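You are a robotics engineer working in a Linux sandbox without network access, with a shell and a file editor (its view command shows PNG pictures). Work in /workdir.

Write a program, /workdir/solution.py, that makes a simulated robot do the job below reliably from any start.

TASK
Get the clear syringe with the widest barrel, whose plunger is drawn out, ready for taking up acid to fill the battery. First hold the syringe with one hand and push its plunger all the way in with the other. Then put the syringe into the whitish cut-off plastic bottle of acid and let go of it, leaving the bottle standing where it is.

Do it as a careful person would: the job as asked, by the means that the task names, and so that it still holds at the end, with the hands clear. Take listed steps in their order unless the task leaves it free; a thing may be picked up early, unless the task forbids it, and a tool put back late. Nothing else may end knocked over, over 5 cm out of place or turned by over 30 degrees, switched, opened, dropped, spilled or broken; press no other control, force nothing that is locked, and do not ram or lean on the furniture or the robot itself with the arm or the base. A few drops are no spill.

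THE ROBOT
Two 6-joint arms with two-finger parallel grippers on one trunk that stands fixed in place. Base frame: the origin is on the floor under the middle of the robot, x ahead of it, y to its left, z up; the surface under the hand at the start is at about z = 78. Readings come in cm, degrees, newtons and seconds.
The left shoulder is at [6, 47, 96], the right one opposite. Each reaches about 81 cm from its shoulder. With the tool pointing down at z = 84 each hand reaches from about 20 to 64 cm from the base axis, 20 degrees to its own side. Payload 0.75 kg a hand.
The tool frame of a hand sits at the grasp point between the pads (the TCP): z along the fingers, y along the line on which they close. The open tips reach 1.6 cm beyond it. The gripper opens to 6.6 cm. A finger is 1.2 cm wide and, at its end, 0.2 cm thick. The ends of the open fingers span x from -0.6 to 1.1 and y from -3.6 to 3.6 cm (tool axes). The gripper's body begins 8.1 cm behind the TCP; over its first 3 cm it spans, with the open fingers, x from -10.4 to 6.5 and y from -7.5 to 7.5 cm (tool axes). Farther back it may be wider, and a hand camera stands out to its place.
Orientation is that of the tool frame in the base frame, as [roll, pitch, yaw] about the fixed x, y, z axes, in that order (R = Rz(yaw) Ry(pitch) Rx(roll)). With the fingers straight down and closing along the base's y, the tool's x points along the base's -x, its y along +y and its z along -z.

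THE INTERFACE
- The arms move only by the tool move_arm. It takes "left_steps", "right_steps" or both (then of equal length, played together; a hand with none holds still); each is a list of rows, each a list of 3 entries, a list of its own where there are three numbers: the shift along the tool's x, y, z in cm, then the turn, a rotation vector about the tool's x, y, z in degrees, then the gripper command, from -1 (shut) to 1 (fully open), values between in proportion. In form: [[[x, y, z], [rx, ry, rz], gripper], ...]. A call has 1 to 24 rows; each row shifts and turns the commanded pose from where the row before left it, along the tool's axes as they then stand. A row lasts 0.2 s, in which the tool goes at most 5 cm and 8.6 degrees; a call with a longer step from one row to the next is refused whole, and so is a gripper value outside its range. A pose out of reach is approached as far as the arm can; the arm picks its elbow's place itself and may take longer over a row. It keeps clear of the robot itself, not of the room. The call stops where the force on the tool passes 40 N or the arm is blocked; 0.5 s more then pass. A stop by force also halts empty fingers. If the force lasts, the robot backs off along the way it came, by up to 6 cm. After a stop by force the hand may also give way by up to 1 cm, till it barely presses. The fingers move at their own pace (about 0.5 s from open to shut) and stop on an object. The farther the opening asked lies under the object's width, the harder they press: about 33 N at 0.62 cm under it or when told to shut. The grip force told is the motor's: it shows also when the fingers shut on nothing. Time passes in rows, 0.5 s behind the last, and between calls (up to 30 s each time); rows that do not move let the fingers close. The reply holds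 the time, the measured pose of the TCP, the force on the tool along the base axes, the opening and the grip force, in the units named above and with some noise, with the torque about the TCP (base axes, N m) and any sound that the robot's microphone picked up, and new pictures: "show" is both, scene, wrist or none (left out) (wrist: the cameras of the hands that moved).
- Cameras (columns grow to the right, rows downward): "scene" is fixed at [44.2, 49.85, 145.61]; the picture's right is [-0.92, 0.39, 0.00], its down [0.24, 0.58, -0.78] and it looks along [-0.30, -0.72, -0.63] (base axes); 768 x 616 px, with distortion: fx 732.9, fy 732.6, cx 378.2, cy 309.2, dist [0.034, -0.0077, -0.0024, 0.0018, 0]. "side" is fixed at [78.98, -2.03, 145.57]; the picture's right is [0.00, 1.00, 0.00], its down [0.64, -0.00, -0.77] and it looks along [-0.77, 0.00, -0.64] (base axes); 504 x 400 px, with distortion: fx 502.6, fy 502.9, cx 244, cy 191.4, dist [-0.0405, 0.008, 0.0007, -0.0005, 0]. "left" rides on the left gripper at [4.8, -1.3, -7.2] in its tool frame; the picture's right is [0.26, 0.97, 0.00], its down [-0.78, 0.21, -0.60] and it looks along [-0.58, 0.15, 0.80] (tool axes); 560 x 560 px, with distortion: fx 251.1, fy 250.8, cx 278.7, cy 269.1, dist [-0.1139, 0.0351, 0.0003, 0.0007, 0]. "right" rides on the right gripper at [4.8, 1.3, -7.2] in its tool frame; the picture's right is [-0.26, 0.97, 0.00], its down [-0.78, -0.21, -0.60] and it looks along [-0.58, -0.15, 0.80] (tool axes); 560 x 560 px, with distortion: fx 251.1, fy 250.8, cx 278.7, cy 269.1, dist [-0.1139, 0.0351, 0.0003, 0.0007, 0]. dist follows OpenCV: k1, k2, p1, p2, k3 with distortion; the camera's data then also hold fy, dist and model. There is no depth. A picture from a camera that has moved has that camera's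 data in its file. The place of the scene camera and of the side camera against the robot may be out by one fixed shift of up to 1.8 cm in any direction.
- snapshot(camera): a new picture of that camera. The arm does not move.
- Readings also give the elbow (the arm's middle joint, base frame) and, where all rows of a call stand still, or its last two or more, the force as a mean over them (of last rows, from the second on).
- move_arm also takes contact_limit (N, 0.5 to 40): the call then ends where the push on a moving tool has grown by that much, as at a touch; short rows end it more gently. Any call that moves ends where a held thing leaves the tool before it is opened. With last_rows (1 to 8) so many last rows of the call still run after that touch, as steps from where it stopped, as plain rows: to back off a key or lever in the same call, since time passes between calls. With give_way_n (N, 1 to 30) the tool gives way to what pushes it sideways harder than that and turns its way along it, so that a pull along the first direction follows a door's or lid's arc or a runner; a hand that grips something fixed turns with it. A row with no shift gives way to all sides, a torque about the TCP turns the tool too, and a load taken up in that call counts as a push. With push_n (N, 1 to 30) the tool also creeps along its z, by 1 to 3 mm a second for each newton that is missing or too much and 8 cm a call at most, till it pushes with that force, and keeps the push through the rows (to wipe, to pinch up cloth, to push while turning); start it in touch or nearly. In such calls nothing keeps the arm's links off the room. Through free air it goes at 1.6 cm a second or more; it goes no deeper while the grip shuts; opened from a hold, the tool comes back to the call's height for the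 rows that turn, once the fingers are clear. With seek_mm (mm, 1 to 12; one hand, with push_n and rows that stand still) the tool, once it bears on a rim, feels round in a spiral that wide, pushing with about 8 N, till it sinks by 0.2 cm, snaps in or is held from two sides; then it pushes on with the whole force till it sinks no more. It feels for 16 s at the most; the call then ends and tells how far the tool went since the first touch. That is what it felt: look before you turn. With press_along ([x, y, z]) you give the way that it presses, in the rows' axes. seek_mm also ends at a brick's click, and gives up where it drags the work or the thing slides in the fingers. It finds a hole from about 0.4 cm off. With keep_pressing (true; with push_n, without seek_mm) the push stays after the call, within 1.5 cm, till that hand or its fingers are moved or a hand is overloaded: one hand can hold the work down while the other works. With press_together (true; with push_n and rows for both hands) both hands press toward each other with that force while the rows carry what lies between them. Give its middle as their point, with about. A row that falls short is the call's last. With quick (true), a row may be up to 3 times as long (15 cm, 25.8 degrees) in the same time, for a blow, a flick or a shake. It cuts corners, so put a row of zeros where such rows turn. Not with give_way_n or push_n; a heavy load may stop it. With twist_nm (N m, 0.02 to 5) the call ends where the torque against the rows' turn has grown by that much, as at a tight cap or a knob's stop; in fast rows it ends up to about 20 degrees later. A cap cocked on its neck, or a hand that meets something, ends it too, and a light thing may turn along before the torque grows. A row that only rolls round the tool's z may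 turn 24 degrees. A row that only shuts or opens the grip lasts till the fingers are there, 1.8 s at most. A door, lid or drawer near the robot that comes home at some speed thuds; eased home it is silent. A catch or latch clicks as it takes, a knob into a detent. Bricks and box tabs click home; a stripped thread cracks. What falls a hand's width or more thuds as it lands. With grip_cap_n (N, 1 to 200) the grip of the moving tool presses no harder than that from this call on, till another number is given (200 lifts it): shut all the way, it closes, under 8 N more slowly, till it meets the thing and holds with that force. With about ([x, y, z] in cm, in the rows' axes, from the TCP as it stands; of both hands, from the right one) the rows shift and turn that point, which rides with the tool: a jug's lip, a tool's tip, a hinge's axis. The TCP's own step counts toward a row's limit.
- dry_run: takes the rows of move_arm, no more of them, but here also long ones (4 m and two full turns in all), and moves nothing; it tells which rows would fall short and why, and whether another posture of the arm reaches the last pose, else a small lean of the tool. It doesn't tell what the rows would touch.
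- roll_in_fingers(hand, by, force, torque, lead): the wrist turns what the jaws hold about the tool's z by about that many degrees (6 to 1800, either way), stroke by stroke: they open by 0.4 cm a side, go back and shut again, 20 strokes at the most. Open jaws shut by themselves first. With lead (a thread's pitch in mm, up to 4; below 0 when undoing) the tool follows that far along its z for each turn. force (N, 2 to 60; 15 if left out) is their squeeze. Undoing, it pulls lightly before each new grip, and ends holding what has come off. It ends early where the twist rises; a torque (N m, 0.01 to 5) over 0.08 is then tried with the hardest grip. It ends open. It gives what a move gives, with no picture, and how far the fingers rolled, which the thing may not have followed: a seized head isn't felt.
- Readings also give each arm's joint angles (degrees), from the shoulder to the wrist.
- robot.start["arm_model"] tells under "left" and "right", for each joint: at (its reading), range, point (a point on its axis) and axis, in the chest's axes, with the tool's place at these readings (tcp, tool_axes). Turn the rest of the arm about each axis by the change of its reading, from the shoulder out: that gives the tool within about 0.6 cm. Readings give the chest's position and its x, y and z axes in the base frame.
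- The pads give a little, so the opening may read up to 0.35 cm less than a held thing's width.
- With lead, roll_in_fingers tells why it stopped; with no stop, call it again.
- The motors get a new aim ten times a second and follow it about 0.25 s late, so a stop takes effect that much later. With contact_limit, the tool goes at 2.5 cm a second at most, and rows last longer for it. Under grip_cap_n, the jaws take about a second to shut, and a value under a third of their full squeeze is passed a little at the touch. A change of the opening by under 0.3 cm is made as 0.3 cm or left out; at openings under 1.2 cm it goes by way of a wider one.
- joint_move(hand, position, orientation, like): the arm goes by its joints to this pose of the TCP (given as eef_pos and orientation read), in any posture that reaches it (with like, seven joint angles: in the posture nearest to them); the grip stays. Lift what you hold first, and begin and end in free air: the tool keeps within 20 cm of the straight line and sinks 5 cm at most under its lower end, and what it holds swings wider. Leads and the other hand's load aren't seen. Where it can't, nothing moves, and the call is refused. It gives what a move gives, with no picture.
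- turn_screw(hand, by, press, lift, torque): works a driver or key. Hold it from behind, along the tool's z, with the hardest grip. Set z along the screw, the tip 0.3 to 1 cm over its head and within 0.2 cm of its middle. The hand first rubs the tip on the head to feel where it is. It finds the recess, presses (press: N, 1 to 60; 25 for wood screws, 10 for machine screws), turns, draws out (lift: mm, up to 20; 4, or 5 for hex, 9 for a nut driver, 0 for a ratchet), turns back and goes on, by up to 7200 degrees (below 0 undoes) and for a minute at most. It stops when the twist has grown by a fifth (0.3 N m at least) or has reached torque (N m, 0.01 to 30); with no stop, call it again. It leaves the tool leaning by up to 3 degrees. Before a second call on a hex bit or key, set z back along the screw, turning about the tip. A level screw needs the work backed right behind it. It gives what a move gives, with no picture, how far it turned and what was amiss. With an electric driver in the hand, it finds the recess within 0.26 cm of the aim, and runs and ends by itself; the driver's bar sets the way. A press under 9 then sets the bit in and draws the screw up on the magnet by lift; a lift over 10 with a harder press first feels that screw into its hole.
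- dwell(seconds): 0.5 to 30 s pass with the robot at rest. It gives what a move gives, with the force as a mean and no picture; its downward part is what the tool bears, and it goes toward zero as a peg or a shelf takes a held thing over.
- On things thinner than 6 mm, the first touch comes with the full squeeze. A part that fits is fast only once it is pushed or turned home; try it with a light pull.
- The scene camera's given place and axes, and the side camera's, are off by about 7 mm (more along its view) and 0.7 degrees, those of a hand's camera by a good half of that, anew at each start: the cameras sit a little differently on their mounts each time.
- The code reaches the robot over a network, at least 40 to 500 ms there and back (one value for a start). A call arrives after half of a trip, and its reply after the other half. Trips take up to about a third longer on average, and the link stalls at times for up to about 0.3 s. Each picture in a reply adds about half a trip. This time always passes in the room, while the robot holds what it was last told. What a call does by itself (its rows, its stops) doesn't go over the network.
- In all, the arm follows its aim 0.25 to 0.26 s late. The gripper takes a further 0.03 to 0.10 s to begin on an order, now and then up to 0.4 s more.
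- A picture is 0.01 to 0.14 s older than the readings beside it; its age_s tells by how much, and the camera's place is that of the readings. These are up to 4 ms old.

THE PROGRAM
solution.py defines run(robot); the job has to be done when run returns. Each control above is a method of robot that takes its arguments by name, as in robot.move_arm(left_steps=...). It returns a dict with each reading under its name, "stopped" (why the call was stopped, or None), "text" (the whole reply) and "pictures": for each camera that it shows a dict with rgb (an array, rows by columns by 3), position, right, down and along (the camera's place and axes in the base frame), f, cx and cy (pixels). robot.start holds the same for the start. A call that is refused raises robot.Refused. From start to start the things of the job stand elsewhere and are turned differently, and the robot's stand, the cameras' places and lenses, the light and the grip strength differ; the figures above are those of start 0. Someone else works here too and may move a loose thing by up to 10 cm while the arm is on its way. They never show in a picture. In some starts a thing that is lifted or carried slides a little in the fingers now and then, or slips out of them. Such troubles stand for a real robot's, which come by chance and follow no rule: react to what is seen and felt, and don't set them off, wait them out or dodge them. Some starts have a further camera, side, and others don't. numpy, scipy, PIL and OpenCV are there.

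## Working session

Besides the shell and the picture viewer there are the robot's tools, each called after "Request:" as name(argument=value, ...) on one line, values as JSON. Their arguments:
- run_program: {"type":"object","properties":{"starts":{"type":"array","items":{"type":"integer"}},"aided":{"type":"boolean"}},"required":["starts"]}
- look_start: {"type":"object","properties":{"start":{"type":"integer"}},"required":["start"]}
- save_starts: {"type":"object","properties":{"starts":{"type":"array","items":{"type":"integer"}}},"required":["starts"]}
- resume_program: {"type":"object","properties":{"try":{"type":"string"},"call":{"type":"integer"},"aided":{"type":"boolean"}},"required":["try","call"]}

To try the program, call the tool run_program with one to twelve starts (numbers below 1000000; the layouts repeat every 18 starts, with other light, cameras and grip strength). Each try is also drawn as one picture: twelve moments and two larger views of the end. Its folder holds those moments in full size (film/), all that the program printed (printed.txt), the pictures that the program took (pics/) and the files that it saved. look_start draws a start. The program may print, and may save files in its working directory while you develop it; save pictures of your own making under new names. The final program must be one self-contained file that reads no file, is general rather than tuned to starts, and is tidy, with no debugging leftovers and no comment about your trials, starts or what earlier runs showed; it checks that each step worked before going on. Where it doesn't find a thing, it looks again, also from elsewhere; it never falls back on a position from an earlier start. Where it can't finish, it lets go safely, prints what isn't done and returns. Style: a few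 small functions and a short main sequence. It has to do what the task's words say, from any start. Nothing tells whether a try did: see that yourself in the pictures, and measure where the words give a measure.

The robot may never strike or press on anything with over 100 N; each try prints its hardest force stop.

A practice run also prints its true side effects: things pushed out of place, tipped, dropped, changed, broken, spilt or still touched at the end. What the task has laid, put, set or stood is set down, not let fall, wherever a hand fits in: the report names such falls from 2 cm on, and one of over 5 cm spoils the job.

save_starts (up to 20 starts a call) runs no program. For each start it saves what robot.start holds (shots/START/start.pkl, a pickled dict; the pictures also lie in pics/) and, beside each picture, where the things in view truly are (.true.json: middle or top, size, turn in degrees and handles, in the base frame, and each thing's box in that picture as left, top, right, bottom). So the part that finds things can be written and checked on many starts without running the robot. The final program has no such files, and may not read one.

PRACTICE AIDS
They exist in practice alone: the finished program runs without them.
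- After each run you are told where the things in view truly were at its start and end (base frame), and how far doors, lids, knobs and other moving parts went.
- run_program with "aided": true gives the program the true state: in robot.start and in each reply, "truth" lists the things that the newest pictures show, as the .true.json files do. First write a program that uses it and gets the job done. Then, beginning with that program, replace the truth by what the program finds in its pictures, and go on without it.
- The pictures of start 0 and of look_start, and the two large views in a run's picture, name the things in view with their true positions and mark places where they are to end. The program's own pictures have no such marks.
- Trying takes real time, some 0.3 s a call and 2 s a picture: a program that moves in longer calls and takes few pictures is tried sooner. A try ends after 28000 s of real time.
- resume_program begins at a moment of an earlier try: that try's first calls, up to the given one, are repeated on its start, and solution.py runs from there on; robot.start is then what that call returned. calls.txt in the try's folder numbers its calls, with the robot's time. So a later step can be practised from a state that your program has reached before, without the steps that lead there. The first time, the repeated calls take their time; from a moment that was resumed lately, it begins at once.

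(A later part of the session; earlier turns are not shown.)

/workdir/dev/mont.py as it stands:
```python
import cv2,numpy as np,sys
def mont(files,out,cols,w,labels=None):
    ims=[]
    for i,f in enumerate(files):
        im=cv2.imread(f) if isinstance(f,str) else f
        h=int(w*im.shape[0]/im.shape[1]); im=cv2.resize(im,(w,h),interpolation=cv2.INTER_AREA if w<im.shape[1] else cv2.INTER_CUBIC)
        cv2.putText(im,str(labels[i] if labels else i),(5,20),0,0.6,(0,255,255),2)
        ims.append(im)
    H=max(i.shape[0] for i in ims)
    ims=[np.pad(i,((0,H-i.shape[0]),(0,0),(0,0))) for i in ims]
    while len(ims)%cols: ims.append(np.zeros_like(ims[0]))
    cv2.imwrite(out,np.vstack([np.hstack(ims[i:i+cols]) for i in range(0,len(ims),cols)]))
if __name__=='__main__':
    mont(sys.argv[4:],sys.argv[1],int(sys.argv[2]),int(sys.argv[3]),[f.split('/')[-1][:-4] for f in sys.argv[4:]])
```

View /workdir/dev/a.png

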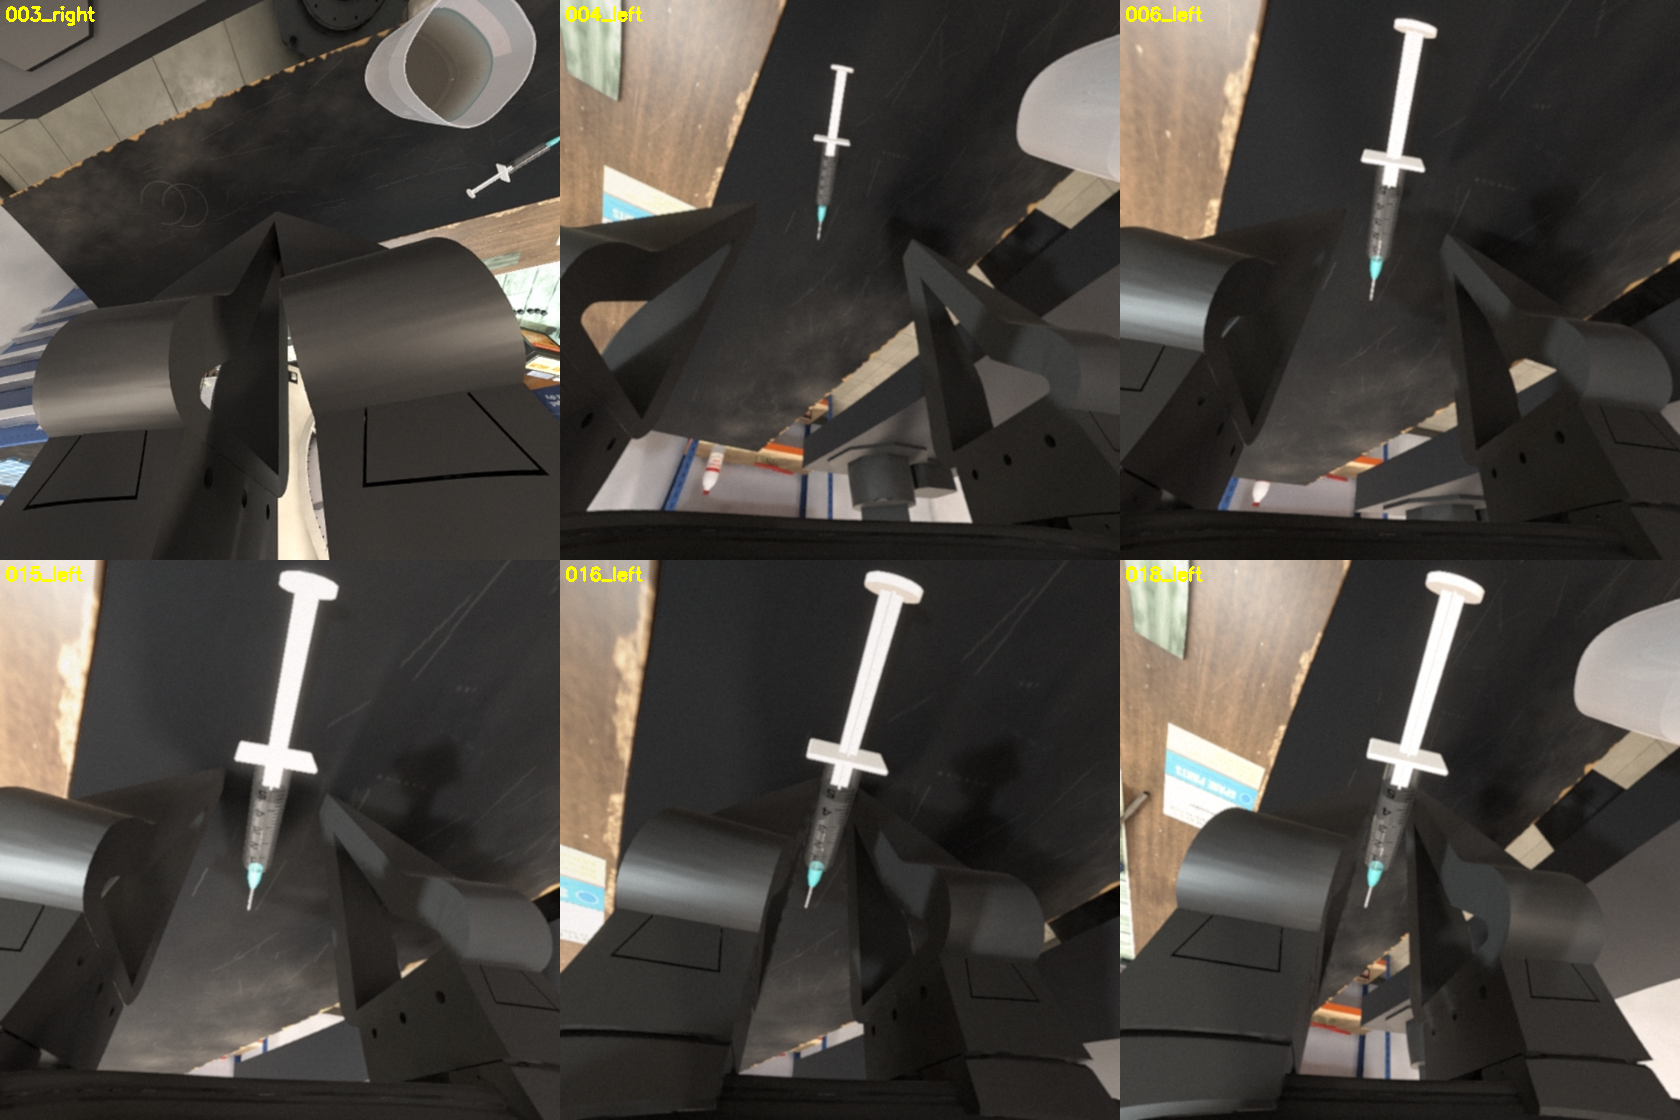

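```bash
cd /workdir && cat > dev/kin.py <<'E'
import numpy as np
from scipy.spatial.transform import Rotation as Rot
from scipy.optimize import least_squares
np.set_printoptions(precision=2, suppress=True, linewidth=200)
def fk(m,q,chest):
    R=np.eye(3);t=np.zeros(3)
    for a,p,q0,qi in zip(m['axis'],m['point'],m['at'],q):
        Ri=Rot.from_rotvec(np.array(a)*(qi-q0),degrees=True).as_matrix(); p=np.array(p)
        t=t+R@(p-Ri@p); R=R@Ri
    return R@m['tcp']+t+chest, R@np.array(m['tool_axes']).T
def ik(m,p,R,q0,chest):
    def f(q):
        pp,RR=fk(m,q,chest); return np.r_[pp-p,Rot.from_matrix(RR@R.T).as_rotvec()*20,q[2]]
    return least_squares(f,q0).x
E
cat > dev/t1.py <<'E'
import sys,pickle,re; sys.path.insert(0,'dev')
from kin import *
L=pickle.load(open('runs/002_start4/log.pkl','rb'))
S=L[0][2]; ch=np.array(S['chest position'])
lines=[l for l in open('runs/002_start4/printed.txt') if ' err ' in l]
for (tag,n,r),l in zip(L[1:],lines):
    m=S['arm_model'][n];q=np.array(r[n+'_joint angles'])
    p=np.array(r[n+'_eef_pos']);R=Rot.from_euler('xyz',r[n+'_orientation'],degrees=True).as_matrix()
    e=np.array(re.search(r'err \[(.*?)\]',l).group(1).split(),float);ro=np.array(re.search(r'rot \[(.*?)\]',l).group(1).split(),float)
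    cp=p-e;cR=Rot.from_rotvec(-ro,degrees=True).as_matrix()@R
    qc=ik(m,cp,cR,q,ch)
    print(tag,n,'fkerr',fk(m,q,ch)[0]-p,'qc',qc,'q-qc',q-qc)
for n in ['left','right']:
    m=S['arm_model'][n];P=np.array(m['point']);print(np.linalg.norm(P[3]-P[1]),np.linalg.norm(P[5]-P[3]),np.linalg.norm(P[5]-m['tcp']))
print(L[-3][2]['text'])
E
python3 dev/t1.py
```

```text
still left fkerr [-0.03 -0.01 -0.03] qc [ 60.99  22.53   0.    53.     0.   105.39  60.94] q-qc [ 0.01 -0.03 -0.    0.1  -0.   -0.19 -0.04]
still left fkerr [-0.03 -0.01 -0.03] qc [ 60.99  22.53   0.    53.     0.   105.39  60.94] q-qc [ 0.01 -0.03 -0.    0.1  -0.   -0.19 -0.04]
park right fkerr [-0.01  0.04 -0.01] qc [36.24 -6.54  0.   93.67 -0.17 93.68 36.19] q-qc [ 0.26  1.24 -0.   -0.57  0.17  0.12  0.21]
hover left fkerr [-0.01  0.01  0.  ] qc [ 49.25  59.29  -0.    19.6    0.01 101.07 161.65] q-qc [ 0.15  1.21  0.   -3.1   0.29  1.73 -0.45]
still left fkerr [-0.03  0.03 -0.08] qc [ 49.25  59.29   0.    19.6    0.01 101.07 161.65] q-qc [ 0.15  1.51 -0.   -3.5   0.29  1.93 -0.35]
hover2 left fkerr [ 0.02  0.05 -0.03] qc [ 49.25  57.22  -0.    38.99   0.02  83.74 161.64] q-qc [ 0.05  1.58  0.   -0.79  0.28  0.76 -0.34]
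down left fkerr [0.05 0.05 0.02] qc [ 49.25  58.26   0.    40.8    0.02  80.89 161.64] q-qc [ 0.05  0.44 -0.   -0.5   0.28  0.41 -0.34]
down left fkerr [ 0.04  0.04 -0.03] qc [ 49.25  58.89  -0.    41.5    0.01  79.56 161.65] q-qc [ 0.05 -0.09  0.   -1.2   0.29  0.74 -0.35]
down left fkerr [0.01 0.07 0.02] qc [ 49.25  59.25   0.    41.78   0.02  78.94 161.64] q-qc [ 0.05 -0.25 -0.   -0.88  0.28  0.66 -0.34]
down left fkerr [ 0.04  0.06 -0.03] qc [ 49.25  59.6   -0.    42.05   0.02  78.3  161.65] q-qc [ 0.05 -0.3   0.   -0.85  0.28  0.6  -0.25]
down left fkerr [-0.07  0.01 -0.07] qc [ 49.25  59.98  -0.    42.28   0.02  77.7  161.65] q-qc [ 0.15 -0.18  0.   -0.98  0.28  0.7  -0.25]
down left fkerr [-0.07  0.01 -0.07] qc [ 49.25  60.37  -0.    42.48   0.02  77.11 161.65] q-qc [ 0.15 -0.07  0.   -1.08  0.28  0.69 -0.25]
down left fkerr [0.02 0.03 0.01] qc [ 49.25  60.79   0.    42.62   0.01  76.55 161.65] q-qc [ 0.05 -0.49 -0.   -1.22  0.29  1.05 -0.05]
up left fkerr [-0.02 -0.02  0.  ] qc [ 49.25  59.6    0.    42.04   0.02  78.31 161.65] q-qc [ 0.15  0.7  -0.   -0.64  0.28 -0.21 -0.35]
grip left fkerr [ 0.03  0.06 -0.04] qc [ 49.25  59.6   -0.    42.04   0.01  78.31 161.65] q-qc [ 0.05  0.7   0.   -0.54  0.29  0.19 -0.15]
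lift left fkerr [ 0.03  0.06 -0.05] qc [ 49.25  56.54  -0.    36.48   0.01  86.93 161.66] q-qc [ 0.05  2.16  0.    0.12  0.29 -0.13 -0.16]
lift left fkerr [ 0.03  0.05 -0.07] qc [ 49.25  59.7    0.    11.22   0.01 107.58 161.65] q-qc [ 0.05  1.   -0.    4.08  0.29 -3.88 -0.15]
30.58025670265049 30.004649639680842 19.972333363931217
30.585499832436938 30.001128312115195 19.981724149832512
time_s: 20.3
left_eef_pos: [43.89, 2.73, 79.61]
left_orientation: [179.6, 0.2, -67.8]
left_contact_force: [17.1, -20.0, 2.1]
left_mean force: [10.53, -12.34, 0.46]
left_ft_torque: [0.2, 0.06, -0.01]
left_grip_width: 1.19
left_grasp_force: 27.2
left_joint angles: [49.3, 60.3, 0.0, 41.5, 0.3, 78.5, 161.5]
left_elbow: [24.92, 24.99, 105.7]
right_eef_pos: [32.21, -27.71, 107.55]
right_orientation: [-179.0, -1.2, 180.0]
right_contact_force: [12.6, 11.8, 6.8]
right_mean force: [12.81, 10.66, 7.51]
right_ft_torque: [-0.29, 0.18, -0.02]
right_grip_width: 0.0
right_grasp_force: 20.7
right_joint angles: [36.4, -5.4, 0.0, 93.3, 0.0, 93.7, 36.3]
right_elbow: [8.5, -45.2, 126.41]
left joints allow a turn about the tool's z of: [330.0, -10.0]
chest position: [-0.0, 0.02, 95.99]
chest axes: [[1.0, 0.0, 0.0], [0.0, 1.0, 0.0], [0.0, 0.0, 1.0]]
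```

```bash
cd /workdir && cat > dev/base.py <<'E'
import numpy as np, pickle
from scipy.spatial.transform import Rotation as Rot
np.set_printoptions(precision=2, suppress=True, linewidth=200)
UP=np.array([0,0,1.])
def unit(v): v=np.asarray(v,float); return v/np.linalg.norm(v)
def frame(z,x):
    z=unit(z); x=unit(np.asarray(x,float)-np.dot(x,z)*z); return np.column_stack([x,np.cross(z,x),z])
def turn(v): return Rot.from_rotvec(v,degrees=True).as_matrix()
LOG=[]
class Arm:
    def __init__(s,robot,name):
        s.robot,s.name=robot,name; s.read(robot.start); s.cp,s.cR=s.p.copy(),s.R.copy(); s.g=1.0 if robot.start[name+'_grasp_force']<5 else -1.
        s.shoulder=np.array([6,47 if name=='left' else -47,96.]); s.upper,s.fore,s.hand=30.58,30.0,19.98
    def read(s,r):
        s.r=r; s.p=np.array(r[s.name+'_eef_pos']); s.R=Rot.from_euler('xyz',r[s.name+'_orientation'],degrees=True).as_matrix()
    def wrist(s,p,R):
        w=p-s.hand*R[:,2]-s.shoulder; d=np.linalg.norm(w)
        bend=np.arccos(np.clip((s.fore**2+d*d-s.upper**2)/(2*s.fore*d),-1,1))
        F=Rot.from_euler('ZY',[np.arctan2(w[1],w[0]),np.arccos(w[2]/d)+bend])
        return d,*(F.inv()*Rot.from_matrix(R)).as_euler('ZYZ',degrees=True)
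    def path(s,p,R,n):
        c0,c1=s.wrist(s.cp,s.cR)[3],s.wrist(p,R)[3]; out=[(s.cp,s.cR)]
        for t in np.arange(1,n+1)/n:
            pk=s.cp+t*(p-s.cp); Rk=frame((1-t)*s.cR[:,2]+t*R[:,2],out[-1][1][:,0])
            out.append((pk,Rk@turn([0,0,c0+t*(c1-c0)-s.wrist(pk,Rk)[3]])))
        return out
    def rows(s,p,R,step):
        for n in range(1,300):
            P=s.path(p,R,n)
            rows=[[(Ra.T@(pb-pa)).tolist(),Rot.from_matrix(Ra.T@Rb).as_rotvec(degrees=True).tolist(),s.g] for (pa,Ra),(pb,Rb) in zip(P,P[1:])]
            if all(np.linalg.norm(r[0])<=step and np.linalg.norm(r[1])<=8 for r in rows): return rows
    def go(s,tag,p=None,R=None,g=None,step=2.5,wait=0,**kw):
        p=s.cp if p is None else np.array(p,float); R=s.cR if R is None else R
        if g is not None: s.g=g
        rows=s.rows(p,R,step)+[[[0,0,0],[0,0,0],s.g]]*wait
        show=kw.pop('show',None)
        for i in range(0,len(rows),24):
            k=dict(kw)
            if show and i+24>=len(rows): k['show']=show
            r=s.robot.move_arm(**{s.name+'_steps':rows[i:i+24]},**k)
            if r['stopped']: break
        s.cp,s.cR=p,R; s.read(r)
        n=s.name
        print(tag,n,'t',r['time_s'],'p',s.p,'err',s.p-p,'rot',Rot.from_matrix(s.R@R.T).as_rotvec(degrees=True),'F',r.get(n+'_mean force',r[n+'_contact_force']),'w',r[n+'_grip_width'],r[n+'_grasp_force'],'q',np.delete(r[n+'_joint angles'],2),r['stopped'])
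        if r['stopped']: s.cp,s.cR=s.p.copy(),s.R.copy()
        log(tag,n,r)
        return r
    def settle(s,p,R,tol=0.15):
        for i in range(5):
            e=p-s.p
            if np.linalg.norm(e)<tol: break
            s.go(' settle',s.cp+e,R@s.R.T@s.cR,wait=1)
def log(tag,n,r):
    T={t['name']:t for t in r.get('truth') or []}
    if r['pictures'] and 'wide syringe plunger' in T:
        t=T['wide syringe plunger']; print('      handle',t['handles'],'axis',t['axis'],'now',t['now'])
    LOG.append((tag,n,r))
def dump(): pickle.dump(LOG,open('log.pkl','wb'))
def snap(robot,c,tag='snap'):
    r=robot.snapshot(camera=c); log(tag,c,r); return r
def truth(r): return {t['name']:t for t in r['truth']}
E
cat > dev/e2.py <<'E'
def run(robot):
    try: run2(robot)
    finally: dump()
def run2(robot):
    LOG.append(('start','',robot.start))
    T=truth(robot.start); c=np.array(T['wide syringe']['centre']); a=np.array(T['wide syringe plunger']['axis']); a[2]=0; a=unit(a)
    L,B=Arm(robot,'left'),Arm(robot,'right')
    for g in [0.33,-0.33,-1]: B.go('open',g=g,wait=3,show='wrist')
    B.go('park',[32,-28,108],g=-1)
    gp=c+a*2.0
    R=frame([0,0,-1],a)
    L.go('hover',[gp[0],gp[1],88],R,g=0.3,show='wrist')
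    L.go('down',[gp[0],gp[1],78.6],R,step=0.7,wait=1,show='wrist')
    L.go('grip',g=-1,wait=3)
    L.go('lift',[gp[0]-2,gp[1]+4,96],R,show='wrist')
    H=np.array([42,-8,92.])
    RA=frame([0.1,-1,0],UP)
    L.go('turn',[40,8,96],RA,show='both')
    L.go('there',H,RA); L.settle(H,RA)
    r=L.go('look',show='both'); snap(robot,'side')
    t=truth(r)['wide syringe plunger']; D=np.array(t['handles'][0])
    RB=frame([0.07,0.07,-1],[-1,-0.1,0])
    for h,g in [(5,1),(4,-1),(2,-1),(0.7,-1)]:
        p=D-RB[:,2]*(h+1.6)-RB[:,0]*0.25
        print(B.wrist(p,RB))
        B.go('over',p+(B.cp-B.p if h<5 else 0),RB,g=g,wait=2); B.settle(p,RB); B.go('look',show='both'); snap(robot,'left')
    for i in range(9):
        r=B.go('push',B.cp-UP*0.9,step=0.3,wait=2,show='wrist'); snap(robot,'left')
        print('     A',r['left_eef_pos'],r['left_orientation'],r['left_mean force'])
    B.go('back',B.cp+UP*6,show='both'); snap(robot,'left')
E
cat dev/base.py dev/e2.py > solution.py
```

```text
(no output)
```

Request:
run_program(starts=[4], aided=true)

```text
start 4: the program ran to its end; ended at 75 s after 65 calls; force stops 0; side effects: wide syringe is still touched; picture: runs/003_start4/film.png
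truly, at the start (base frame, cm): wide syringe middle [43.2, 4.9, 78.7], turned 112.0 degrees; wide syringe plunger middle [45.8, -1.4, 78.9], slid to 3.5 (shut 0.0, open 4.2); cut-off plastic bottle middle [29.8, -12.1, 84.3], turned 44.0 degrees; blue and yellow business card middle [56.8, 15.2, 78.0], turned 1.0 degrees; white business card middle [56.8, 20.8, 78.0], turned 1.0 degrees; voltmeter clip middle [62.2, -27.0, 78.5], turned 5.0 degrees; tarnished steel ruler middle [61.8, -10.0, 78.1], turned -91.0 degrees
truly, at the end (base frame, cm): wide syringe middle [42.8, -8.1, 88.2], turned 26.0 degrees; wide syringe plunger middle [42.5, -8.2, 91.5], slid to -0.0 (shut 0.0, open 4.2); cut-off plastic bottle middle [29.8, -12.1, 84.3], turned 44.0 degrees; tarnished steel ruler middle [61.8, -10.0, 78.1], turned -91.0 degrees; blue and yellow business card middle [56.8, 15.2, 78.0], turned 1.0 degrees; bright steel ruler middle [69.8, -8.1, 78.0], turned 172.0 degrees; voltmeter clip middle [62.2, -27.0, 78.5], turned 5.0 degrees; voltmeter clip jaw middle [62.1, -28.0, 78.5], turned to -0.0 degrees (shut 0.0, open 27.0); white business card middle [56.8, 20.8, 78.0], turned 1.0 degrees; red test probe middle [63.9, -32.3, 78.8], turned -8.0 degrees; black meter lead middle [55.1, -42.2, 78.3]; voltmeter dial middle [65.2, -41.0, 81.5], turned to 0.0 degrees (shut 0.0, open 55.0); open motorcycle battery middle [71.1, 24.8, 82.4], turned -91.0 degrees; needle voltmeter middle [67.8, -41.0, 79.7], turned -90.0 degrees; red probe lead middle [55.3, -48.0, 78.2]
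truly, parts that move: wide syringe plunger slides from 0 (shut) to 42 (open) mm: 35 at the start, -0 to 35 on the way, -0 at the end; voltmeter clip jaw turns from 0 (shut) to 27 (open) degrees: -0 at the start, -0 to -0 on the way, -0 at the end; tweezers arm turns from 0 (shut) to 5 (open) degrees: -0 at the start, -0 to -0 on the way, -0 at the end; voltmeter dial turns from 0 (shut) to 55 (open) degrees: 0 at the start, 0 to 0 on the way, 0 at the end
34]
push right t 63.9 p [42.49 -8.4  97.68] err [0.22 0.19 0.21] rot [0.1  0.09 0.09] F [14.13, 14.04, 10.37] w 0.0 21.1 q [46.7 32.1 59.3 -0.2 82.5 41.2] None
      handle [[42.4, -8.4, 95.9]] axis [-0.07, -0.02, 1.0] now 1.11
      handle [[42.4, -8.4, 95.9]] axis [-0.07, -0.02, 1.0] now 1.11
     A [41.93, -7.86, 91.27] [-178.9, -89.0, -85.5] [2.67, -2.81, -6.27]
push right t 65.9 p [42.51 -8.39 96.82] err [0.24 0.2  0.25] rot [0.21 0.   0.1 ] F [13.04, 13.02, 9.89] w 0.0 20.8 q [46.7 32.1 60.9 -0.2 80.7 41.2] None
      handle [[42.4, -8.4, 95.1]] axis [-0.07, -0.02, 1.0] now 0.26
      handle [[42.4, -8.4, 95.1]] axis [-0.07, -0.02, 1.0] now 0.26
     A [41.89, -7.86, 91.25] [-178.5, -89.0, -86.0] [3.08, -2.87, -6.46]
push right t 67.8 p [42.57 -8.37 96.4 ] err [0.3  0.22 0.73] rot [ 0.44 -0.28  0.12] F [16.11, 15.22, 14.93] w 0.0 20.4 q [46.7 32.1 61.8 -0.3 79.4 41.2] None
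      handle [[42.5, -8.3, 94.6]] axis [-0.08, -0.03, 1.0] now -0.0
      handle [[42.5, -8.3, 94.6]] axis [-0.08, -0.03, 1.0] now -0.0
     A [41.98, -7.78, 91.08] [-173.9, -88.6, -90.5] [3.09, -2.34, -6.87]
push right t 69.8 p [42.62 -8.3  96.11] err [0.35 0.29 1.34] rot [ 1.   -0.93  0.07] F [14.99, 13.5, 18.22] w 0.0 20.1 q [46.7 31.6 63.2 -0.4 77.7 41.3] None
      handle [[42.6, -8.2, 94.4]] axis [-0.07, -0.04, 1.0] now -0.0
      handle [[42.6, -8.2, 94.4]] axis [-0.07, -0.04, 1.0] now -0.0
     A [42.04, -7.7, 90.85] [-175.1, -88.1, -89.1] [2.39, -0.89, -7.33]
push right t 71.7 p [42.61 -8.27 95.71] err [0.34 0.32 1.84] rot [ 1.43 -1.29  0.01] F [14.14, 13.13, 20.02] w 0.0 20.8 q [46.8 31.3 64.6 -0.4 76.1 41.4] None
      handle [[42.6, -8.2, 93.9]] axis [-0.07, -0.05, 1.0] now -0.0
      handle [[42.6, -8.2, 93.9]] axis [-0.07, -0.05, 1.0] now -0.0
     A [42.04, -7.65, 90.41] [-177.7, -87.7, -86.6] [2.03, -0.61, -8.89]
push right t 73.6 p [42.65 -8.16 95.27] err [0.38 0.43 2.3 ] rot [ 1.76 -1.67 -0.05] F [12.73, 11.54, 22.33] w 0.0 20.7 q [46.8 31.2 65.6 -0.4 74.7 41.5] None
      handle [[42.6, -8.1, 93.5]] axis [-0.08, -0.06, 1.0] now -0.0
      handle [[42.6, -8.1, 93.5]] axis [-0.08, -0.06, 1.0] now -0.0
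     A [42.11, -7.51, 89.99] [-175.2, -87.2, -88.9] [2.08, -0.27, -9.93]
back right t 74.9 p [42.15 -8.63 99.09] err [-0.12 -0.04  0.12] rot [-0.09  0.08 -0.12] F [-15.6, -17.6, -7.6] w 0.0 20.5 q [46.9 31.2 58.  -0.4 84.8 41.6] None
      handle [[42.4, -8.3, 94.0]] axis [-0.07, -0.03, 1.0] now -0.0
      handle [[42.4, -8.3, 94.0]] axis [-0.07, -0.03, 1.0] now -0.0
```

```bash
cd /workdir && uniq runs/003_start4/printed.txt | head -62 | cut -c1-190; cat > dev/show.py <<'E'
import sys,pickle,cv2; sys.path.insert(0,'dev')
from mont import mont
L=pickle.load(open(sys.argv[1]+'/log.pkl','rb'))
if len(sys.argv)==2:
    print([(i,t,list(r['pictures'])) for i,(t,n,r) in enumerate(L) if r['pictures']])
else:
    cols,w=int(sys.argv[2]),int(sys.argv[3])
    ims=[L[int(a.split(':')[0])][2]['pictures'][a.split(':')[1]]['rgb'][...,::-1].copy() for a in sys.argv[4:]]
    mont(ims,'dev/a.png',cols,w,sys.argv[4:])
E
python3 dev/show.py runs/003_start4
```

```text
open right t 1.6 p [ 30.29 -18.38 109.08] err [-0.02  0.01  0.  ] rot [ 0.1 -0.  -0. ] F [0.58, 1.16, 0.23] w 4.39 0.0 q [49.6  3.9 79.2  0.1 97.6 49.6] None
      handle [[46.8, -3.7, 78.9]] axis [0.38, -0.92, 0.02] now 3.5
open right t 3.2 p [ 30.33 -18.41 109.08] err [ 0.02 -0.02  0.  ] rot [-0.  -0.1 -0. ] F [-0.34, -1.48, -1.77] w 2.21 0.0 q [49.7  3.9 79.2 -0.1 97.6 49.6] None
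      handle [[46.8, -3.7, 78.9]] axis [0.38, -0.92, 0.02] now 3.5
open right t 4.8 p [ 30.31 -18.39 109.08] err [0. 0. 0.] rot [-0.  -0.1 -0. ] F [0.18, 0.44, -0.41] w 0.0 21.1 q [49.7  3.9 79.2  0.  97.6 49.6] None
      handle [[46.8, -3.7, 78.9]] axis [0.38, -0.92, 0.02] now 3.5
park right t 6.3 p [ 32.1  -27.67 107.66] err [ 0.1   0.33 -0.34] rot [-0.4   0.7   0.01] F [13.3, 10.2, 8.8] w 0.0 21.4 q [36.6 -5.5 93.3 -0.1 93.8 36.5] None
hover left t 9.9 p [43.67  3.04 88.35] err [-0.29 -0.01  0.35] rot [-0.13  0.05 -0.44] F [-20.7, 23.7, -1.9] w 4.3 0.0 q [ 49.3  54.5  36.    0.1  89.4 161.3] None
      handle [[46.8, -3.7, 78.9]] axis [0.38, -0.92, 0.02] now 3.5
down left t 13.5 p [44.07  2.61 79.59] err [ 0.11 -0.44  0.99] rot [-0.85 -0.57 -0.04] F [5.6, -7.2, 7.3] w 4.3 0.0 q [ 49.3  59.4  43.2   0.1  76.3 161.6] None
      handle [[46.8, -3.7, 78.9]] axis [0.38, -0.92, 0.02] now 3.5
grip left t 15.3 p [44.61  2.9  79.59] err [ 0.65 -0.15  0.99] rot [-1.14 -0.91  0.26] F [9.59, -8.86, 7.31] w 1.19 26.9 q [ 48.8  59.4  43.3   0.   75.8 161.4] None
lift left t 17.5 p [41.77  6.94 94.03] err [-0.19 -0.11 -1.97] rot [1.13 1.44 0.07] F [-3.1, 2.3, -9.5] w 1.19 26.9 q [ 48.1  41.5  49.5   0.4  90.7 160.6] None
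      handle [[43.7, 0.3, 93.2]] axis [0.3, -0.95, -0.01] now 3.5
turn left t 22.2 p [39.95  7.81 96.73] err [-0.05 -0.19  0.73] rot [-0.46 -0.19 -0.31] F [2.8, -3.6, 6.0] w 1.19 26.9 q [ 31.   26.8 114.9 120.4  68.8  32.1] None
      handle [[40.1, 7.4, 103.8]] axis [-0.09, 0.0, 1.0] now 3.5
there left t 24.2 p [41.76 -7.76 92.33] err [-0.24  0.24  0.33] rot [-0.06 -0.08 -0.21] F [-11.8, 13.9, 4.1] w 1.19 27.3 q [ 45.9  47.2  84.  129.5  54.1  35.4] None
 settle left t 25.2 p [42.21 -8.19 92.09] err [-0.03  0.05  0.42] rot [-0.25 -0.03 -0.12] F [-3.3, 6.0, 3.5] w 1.19 27.0 q [ 45.9  48.3  82.3 129.7  53.6  35.8] None
 settle left t 26.2 p [42.21 -8.21 92.08] err [ 0.18 -0.16  0.5 ] rot [-0.44 -0.07  0.17] F [4.9, -4.4, 3.0] w 1.19 27.2 q [ 46.   48.3  82.3 129.9  53.5  35.5] None
 settle left t 27.2 p [41.87 -7.96 91.5 ] err [ 0.05 -0.12  0.  ] rot [-0.19  0.24  0.16] F [6.2, -7.8, 0.0] w 1.19 27.0 q [ 46.   48.3  83.3 129.9  53.9  35.3] None
 settle left t 28.1 p [41.75 -7.99 91.4 ] err [-0.2  -0.11 -0.6 ] rot [ 0.3   0.74 -0.25] F [3.9, -5.2, -4.4] w 1.19 26.9 q [ 46.   48.3  83.3 129.3  53.9  35.7] None
 settle left t 29.1 p [41.85 -7.94 91.41] err [-0.35 -0.05 -1.19] rot [ 0.82  1.04 -0.36] F [2.1, -2.0, -4.8] w 1.19 26.8 q [ 45.9  48.3  83.3 129.5  53.8  35.4] None
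look left t 29.9 p [41.85 -7.94 91.41] err [-0.35 -0.05 -1.19] rot [ 0.82  1.04 -0.36] F [2.15, -2.44, -5.7] w 1.19 27.0 q [ 45.9  48.3  83.3 129.5  53.8  35.4] None
      handle [[42.1, -8.4, 98.4]] axis [-0.07, -0.02, 1.0] now 3.5
(np.float64(58.100447867895916), np.float64(-0.18169029532380357), np.float64(97.53170765208772), np.float64(41.22240901272939))
over right t 32.9 p [ 41.92  -9.11 105.38] err [ 0.03 -0.27  0.39] rot [ 0.29  0.09 -0.21] F [-18.36, -20.18, -12.35] w 6.58 0.1 q [46.5 32.2 44.3  0.1 97.8 41.1] None
 settle right t 33.9 p [ 41.79  -8.77 105.09] err [-0.07 -0.21  0.5 ] rot [ 0.49  0.18 -0.03] F [-12.2, -15.0, -5.9] w 6.58 0.0 q [46.9 32.5 44.2  0.  97.5 41.1] None
 settle right t 34.8 p [ 41.94  -8.75 104.77] err [-0.02 -0.12  0.28] rot [ 0.02 -0.11  0.09] F [-20.6, -21.4, -13.4] w 6.58 0.1 q [47.  33.  43.9 -0.7 97.6 41.1] None
 settle right t 35.8 p [ 41.91  -8.71 104.77] err [0.01 0.   0.06] rot [-0.36 -0.28  0.32] F [-13.0, -13.2, -8.4] w 6.58 0.1 q [47.  33.  43.9 -0.5 97.6 41.1] None
 settle right t 36.8 p [ 41.82  -8.65 104.77] err [-0.06  0.19 -0.15] rot [-0.29 -0.01  0.29] F [-4.4, -2.0, -3.5] w 6.58 0.0 q [46.9 33.  43.9  0.1 97.6 41.3] None
 settle right t 37.8 p [ 41.95  -8.91 104.78] err [-0.    0.12 -0.36] rot [-0.43  0.54 -0.05] F [-3.1, -2.3, -3.7] w 6.58 0.1 q [46.6 33.  43.9  0.1 97.9 41.3] None
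look right t 38.6 p [ 41.95  -8.91 104.78] err [-0.    0.12 -0.36] rot [-0.43  0.54 -0.05] F [-3.51, -2.74, -2.93] w 6.58 0.1 q [46.6 33.  43.9  0.1 97.9 41.3] None
      handle [[42.2, -8.4, 98.4]] axis [-0.07, -0.02, 1.0] now 3.5
(np.float64(57.698635342380165), np.float64(-0.18054917028342762), np.float64(95.31914150748426), np.float64(41.225938418001924))
over right t 39.9 p [ 42.09  -8.83 104.07] err [ 0.13  0.05 -0.28] rot [-0.34  0.43 -0.06] F [12.76, 13.26, 9.12] w 0.0 20.7 q [46.6 33.1 45.2 -0.1 96.6 41. ] None
 settle right t 41.1 p [ 42.11  -8.76 103.3 ] err [ 0.28  0.06 -0.98] rot [-0.79  0.96 -0.12] F [19.1, 19.6, 10.1] w 0.0 20.6 q [46.7 33.1 46.7 -0.1 95.3 41.1] None
 settle right t 42.1 p [ 41.94  -8.63 103.42] err [ 0.27  0.2  -1.55] rot [-1.12  1.29 -0.18] F [20.5, 20.0, 6.9] w 0.0 21.3 q [46.9 32.9 46.9 -0.1 95.2 41.3] None
 settle right t 43.1 p [ 41.84  -8.81 103.58] err [ 0.15  0.15 -1.96] rot [-1.76  1.8  -0.26] F [2.0, 2.3, -8.9] w 0.0 21.6 q [46.9 32.6 46.9 -0.2 95.6 41.3] None
 settle right t 44.1 p [ 41.95  -8.64 104.37] err [ 0.14  0.28 -1.58] rot [-1.21  1.21  0.15] F [19.5, 21.0, 9.3] w 0.0 20.9 q [46.9 32.  46.7 -0.2 95.  40.8] None
 settle right t 45.1 p [ 41.85  -8.75 104.36] err [ 0.03  0.3  -1.21] rot [-0.97  0.9   0.43] F [0.6, 2.7, -3.6] w 0.0 20.4 q [46.9 31.9 46.7 -0.2 95.4 41. ] None
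look right t 45.8 p [ 41.85  -8.75 104.36] err [ 0.03  0.3  -1.21] rot [-0.97  0.9   0.43] F [1.17, 1.71, -3.99] w 0.0 20.5 q [46.9 31.9 46.7 -0.2 95.4 41. ] None
      handle [[42.2, -8.4, 98.4]] axis [-0.07, -0.02, 1.0] now 3.5
(np.float64(56.93920860197042), np.float64(-0.1791144293375837), np.float64(91.22288959547647), np.float64(41.231798350991276))
over right t 47.2 p [ 41.97  -8.79 103.49] err [-0.1   0.13  0.28] rot [ 0.01 -0.04  0.06] F [5.71, 6.83, 6.28] w 0.0 21.1 q [46.8 32.  48.3 -0.1 94.  41.1] None
 settle right t 48.2 p [ 42.08  -8.61 101.98] err [-0.11  0.15  0.25] rot [ 0.01 -0.07  0.23] F [6.5, 9.2, 7.6] w 0.0 20.9 q [46.8 32.  51.1 -0.1 91.3 41. ] None
look right t 49.0 p [ 42.08  -8.61 101.96] err [-0.11  0.15  0.23] rot [ 0.01 -0.07  0.23] F [7.57, 8.39, 8.19] w 0.0 20.5 q [46.8 32.  51.2 -0.1 91.2 41. ] None
      handle [[42.2, -8.4, 98.4]] axis [-0.07, -0.02, 1.0] now 3.5
(np.float64(56.47809396145051), np.float64(-0.17866594593322005), np.float64(88.74078832073748), np.float64(41.23499087549303))
over right t 50.4 p [ 42.2   -8.52 100.86] err [-0.1   0.17  0.39] rot [ 0.01 -0.04  0.16] F [6.28, 7.37, 7.93] w 0.0 20.8 q [46.8 32.  53.3 -0.1 89.  41. ] None
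 settle right t 51.4 p [ 42.21  -8.51 100.55] err [-0.08  0.19  0.23] rot [ 0.01 -0.07  0.33] F [7.4, 8.6, 7.9] w 0.0 20.8 q [46.8 32.  53.8 -0.1 88.5 41. ] None
 settle right t 52.3 p [ 42.23  -8.53 100.51] err [-0.04  0.2   0.03] rot [0.11 0.   0.3 ] F [3.7, 4.6, 3.9] w 0.0 20.8 q [46.8 32.  54.  -0.1 88.4 41.2] None
 settle right t 53.3 p [ 42.23  -8.53 100.52] err [ 0.    0.21 -0.16] rot [0.2  0.08 0.27] F [6.5, 7.6, 4.2] w 0.0 20.6 q [46.8 32.  53.9 -0.1 88.4 41.2] None
 settle right t 54.3 p [ 42.1   -8.69 100.5 ] err [-0.08  0.05 -0.36] rot [-0.23  0.5   0.2 ] F [-9.3, -9.3, -5.4] w 0.0 21.0 q [46.8 32.  54.  -0.2 89.  41.2] None
 settle right t 55.3 p [ 42.11  -8.69 100.69] err [-0.16 -0.1  -0.38] rot [-0.57  0.84  0.15] F [-10.4, -11.5, -5.2] w 0.0 20.8 q [46.8 32.  53.6 -0.2 89.3 41.2] None
look right t 56.0 p [ 42.11  -8.69 100.69] err [-0.16 -0.1  -0.38] rot [-0.57  0.84  0.15] F [-10.78, -11.91, -6.21] w 0.0 21.2 q [46.8 32.  53.6 -0.2 89.3 41.2] None
      handle [[42.2, -8.4, 98.4]] axis [-0.07, -0.02, 1.0] now 3.5
push right t 58.1 p [ 42.31  -8.44 100.22] err [0.04 0.15 0.05] rot [-0.01  0.28  0.09] F [9.62, 10.23, 7.67] w 0.0 20.9 q [46.8 32.  54.5 -0.2 87.6 41.2] None
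      handle [[42.2, -8.4, 98.4]] axis [-0.07, -0.02, 1.0] now 3.5
     A [41.88, -7.92, 91.41] [156.7, -89.4, -61.1] [2.2, -2.07, -5.74]
push right t 60.1 p [42.4  -8.43 99.32] err [0.13 0.16 0.05] rot [-0.    0.18  0.09] F [14.58, 14.49, 11.18] w 0.0 20.9 q [46.7 32.  56.2 -0.2 85.8 41.2] None
      handle [[42.3, -8.4, 97.5]] axis [-0.07, -0.02, 1.0] now 2.74
     A [41.96, -7.85, 91.28] [177.5, -89.1, -81.9] [3.17, -2.98, -6.25]
[(0, 'start', ['scene', 'right', 'left', 'side']), (1, 'open', ['right']), (2, 'open', ['right']), (3, 'open', ['right']), (5, 'hover', ['left']), (6, 'down', ['left']), (8, 'lift', ['left']), (9, 'turn', ['scene', 'left']), (16, 'look', ['scene', 'left']), (17, 'snap', ['side']), (24, 'look', ['scene', 'right']), (25, 'snap', ['left']), (32, 'look', ['scene', 'right']), (33, 'snap', ['left']), (36, 'look', ['scene', 'right']), (37, 'snap', ['left']), (44, 'look', ['scene', 'right']), (45, 'snap', ['left']), (46, 'push', ['right']), (47, 'snap', ['left']), (48, 'push', ['right']), (49, 'snap', ['left']), (50, 'push', ['right']), (51, 'snap', ['left']), (52, 'push', ['right']), (53, 'snap', ['left']), (54, 'push', ['right']), (55, 'snap', ['left']), (56, 'push', ['right']), (57, 'snap', ['left']), (58, 'push', ['right']), (59, 'snap', ['left']), (60, 'push', ['right']), (61, 'snap', ['left']), (62, 'push', ['right']), (63, 'snap', ['left']), (64, 'back', ['scene', 'right']), (65, 'snap', ['left'])]
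```

```bash
cd /workdir && python3 dev/show.py runs/003_start4 3 560 24:right 32:right 44:right 45:left 61:left 65:left 44:scene 60:right 64:right
```

```text
(no output)
```

View /workdir/dev/a.png

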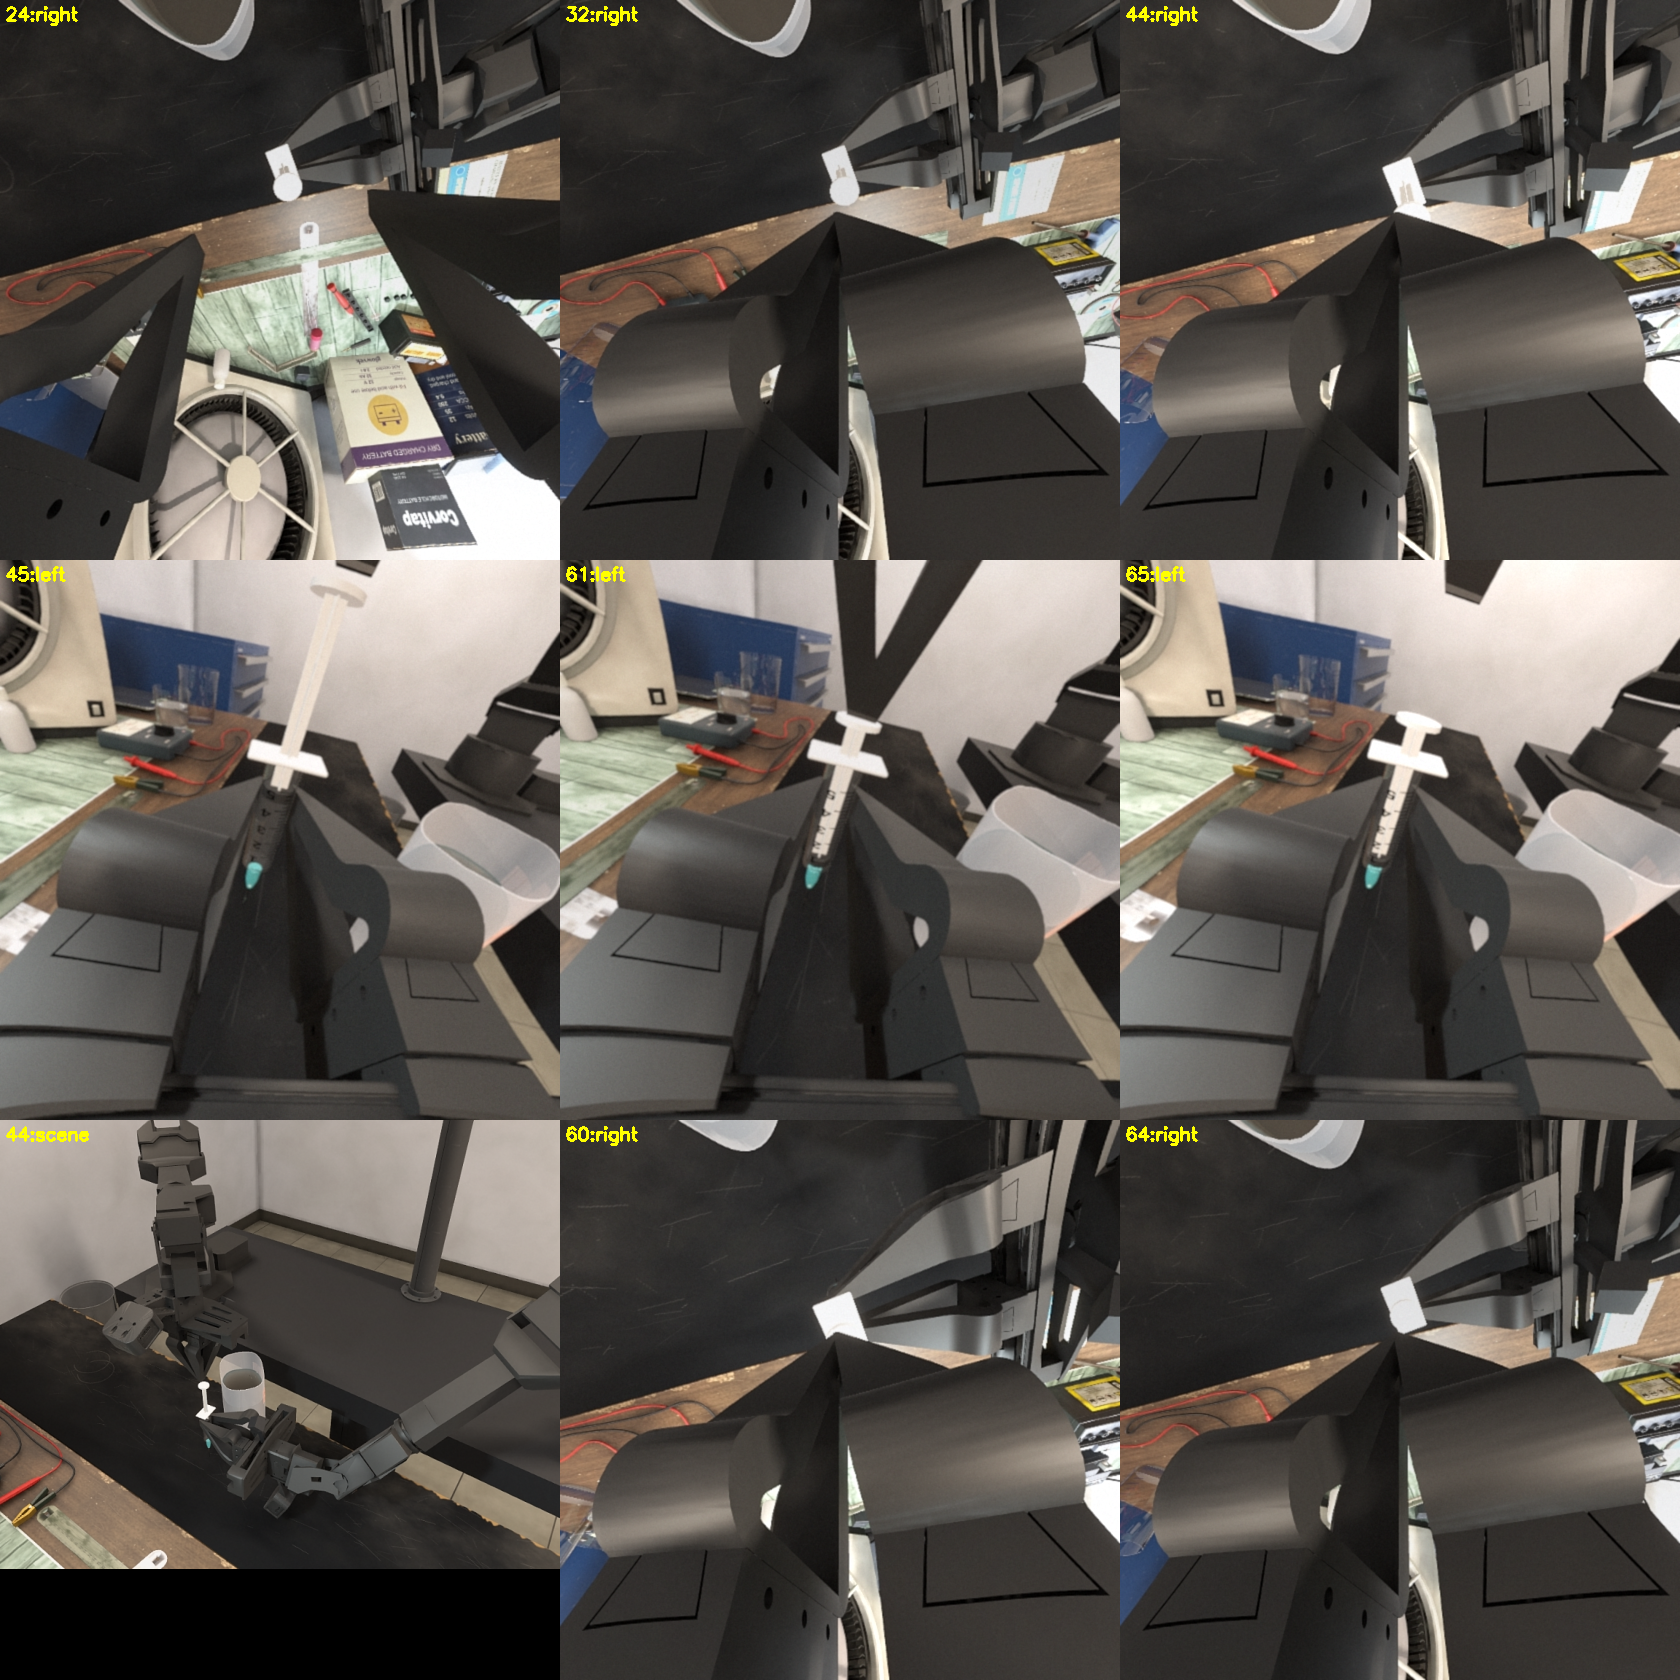

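```bash
cd /workdir && cat > dev/e3.py <<'E'
def run(robot):
    try: run2(robot)
    finally: dump()
def run2(robot):
    LOG.append(('start','',robot.start))
    L,B=Arm(robot,'left'),Arm(robot,'right')
    r=snap(robot,'left'); T=truth(r); t=T['wide syringe plunger']; D=np.array(t['handles'][0]); bot=np.array(T['cut-off plastic bottle']['centre'])
    RB=B.cR
    p=D-RB[:,2]*(0.0)-RB[:,0]*0.1
    B.go('open',g=0.0,wait=2)
    B.go('down',p,step=0.5,wait=1,show='wrist'); snap(robot,'left')
    B.go('down',B.cp+(p-B.p),step=0.5,wait=1,show='wrist'); snap(robot,'left')
    B.go('grip',g=-1,wait=3,show='wrist'); snap(robot,'left')
    L.go('open',g=0.5,wait=3,show='wrist'); snap(robot,'right')
    L.go('away',L.cp-L.cR[:,2]*8,show='both'); snap(robot,'right')
    L.go('away',L.cp-L.cR[:,2]*14+UP*6,show='both')
    R=frame([0.1,0.15,-1],[-1,-1,0])
    B.go('up',B.cp+[-2,-2,10],R,show='both')
    p=np.array([bot[0],bot[1],83.5])-5.2*R[:,2]
    B.go('over',[p[0],p[1],104],R,show='both'); snap(robot,'left')
    for z in [95,90,89,88.3,87.8]:
        r=B.go('down',[p[0],p[1],z],R,step=0.7,wait=2,show='both'); print(truth(r)['wide syringe'])
    r=B.go('open',g=0,wait=3,show='both'); print(truth(r)['wide syringe'],r['text'][-200:])
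    r=B.go('up',B.cp+UP*12,step=1,show='both'); print(truth(r)['wide syringe'])
    r=B.go('up',wait=10,show='both'); print(truth(r)['wide syringe'])
E
cat dev/base.py dev/e3.py > solution.py
```

```text
(no output)
```

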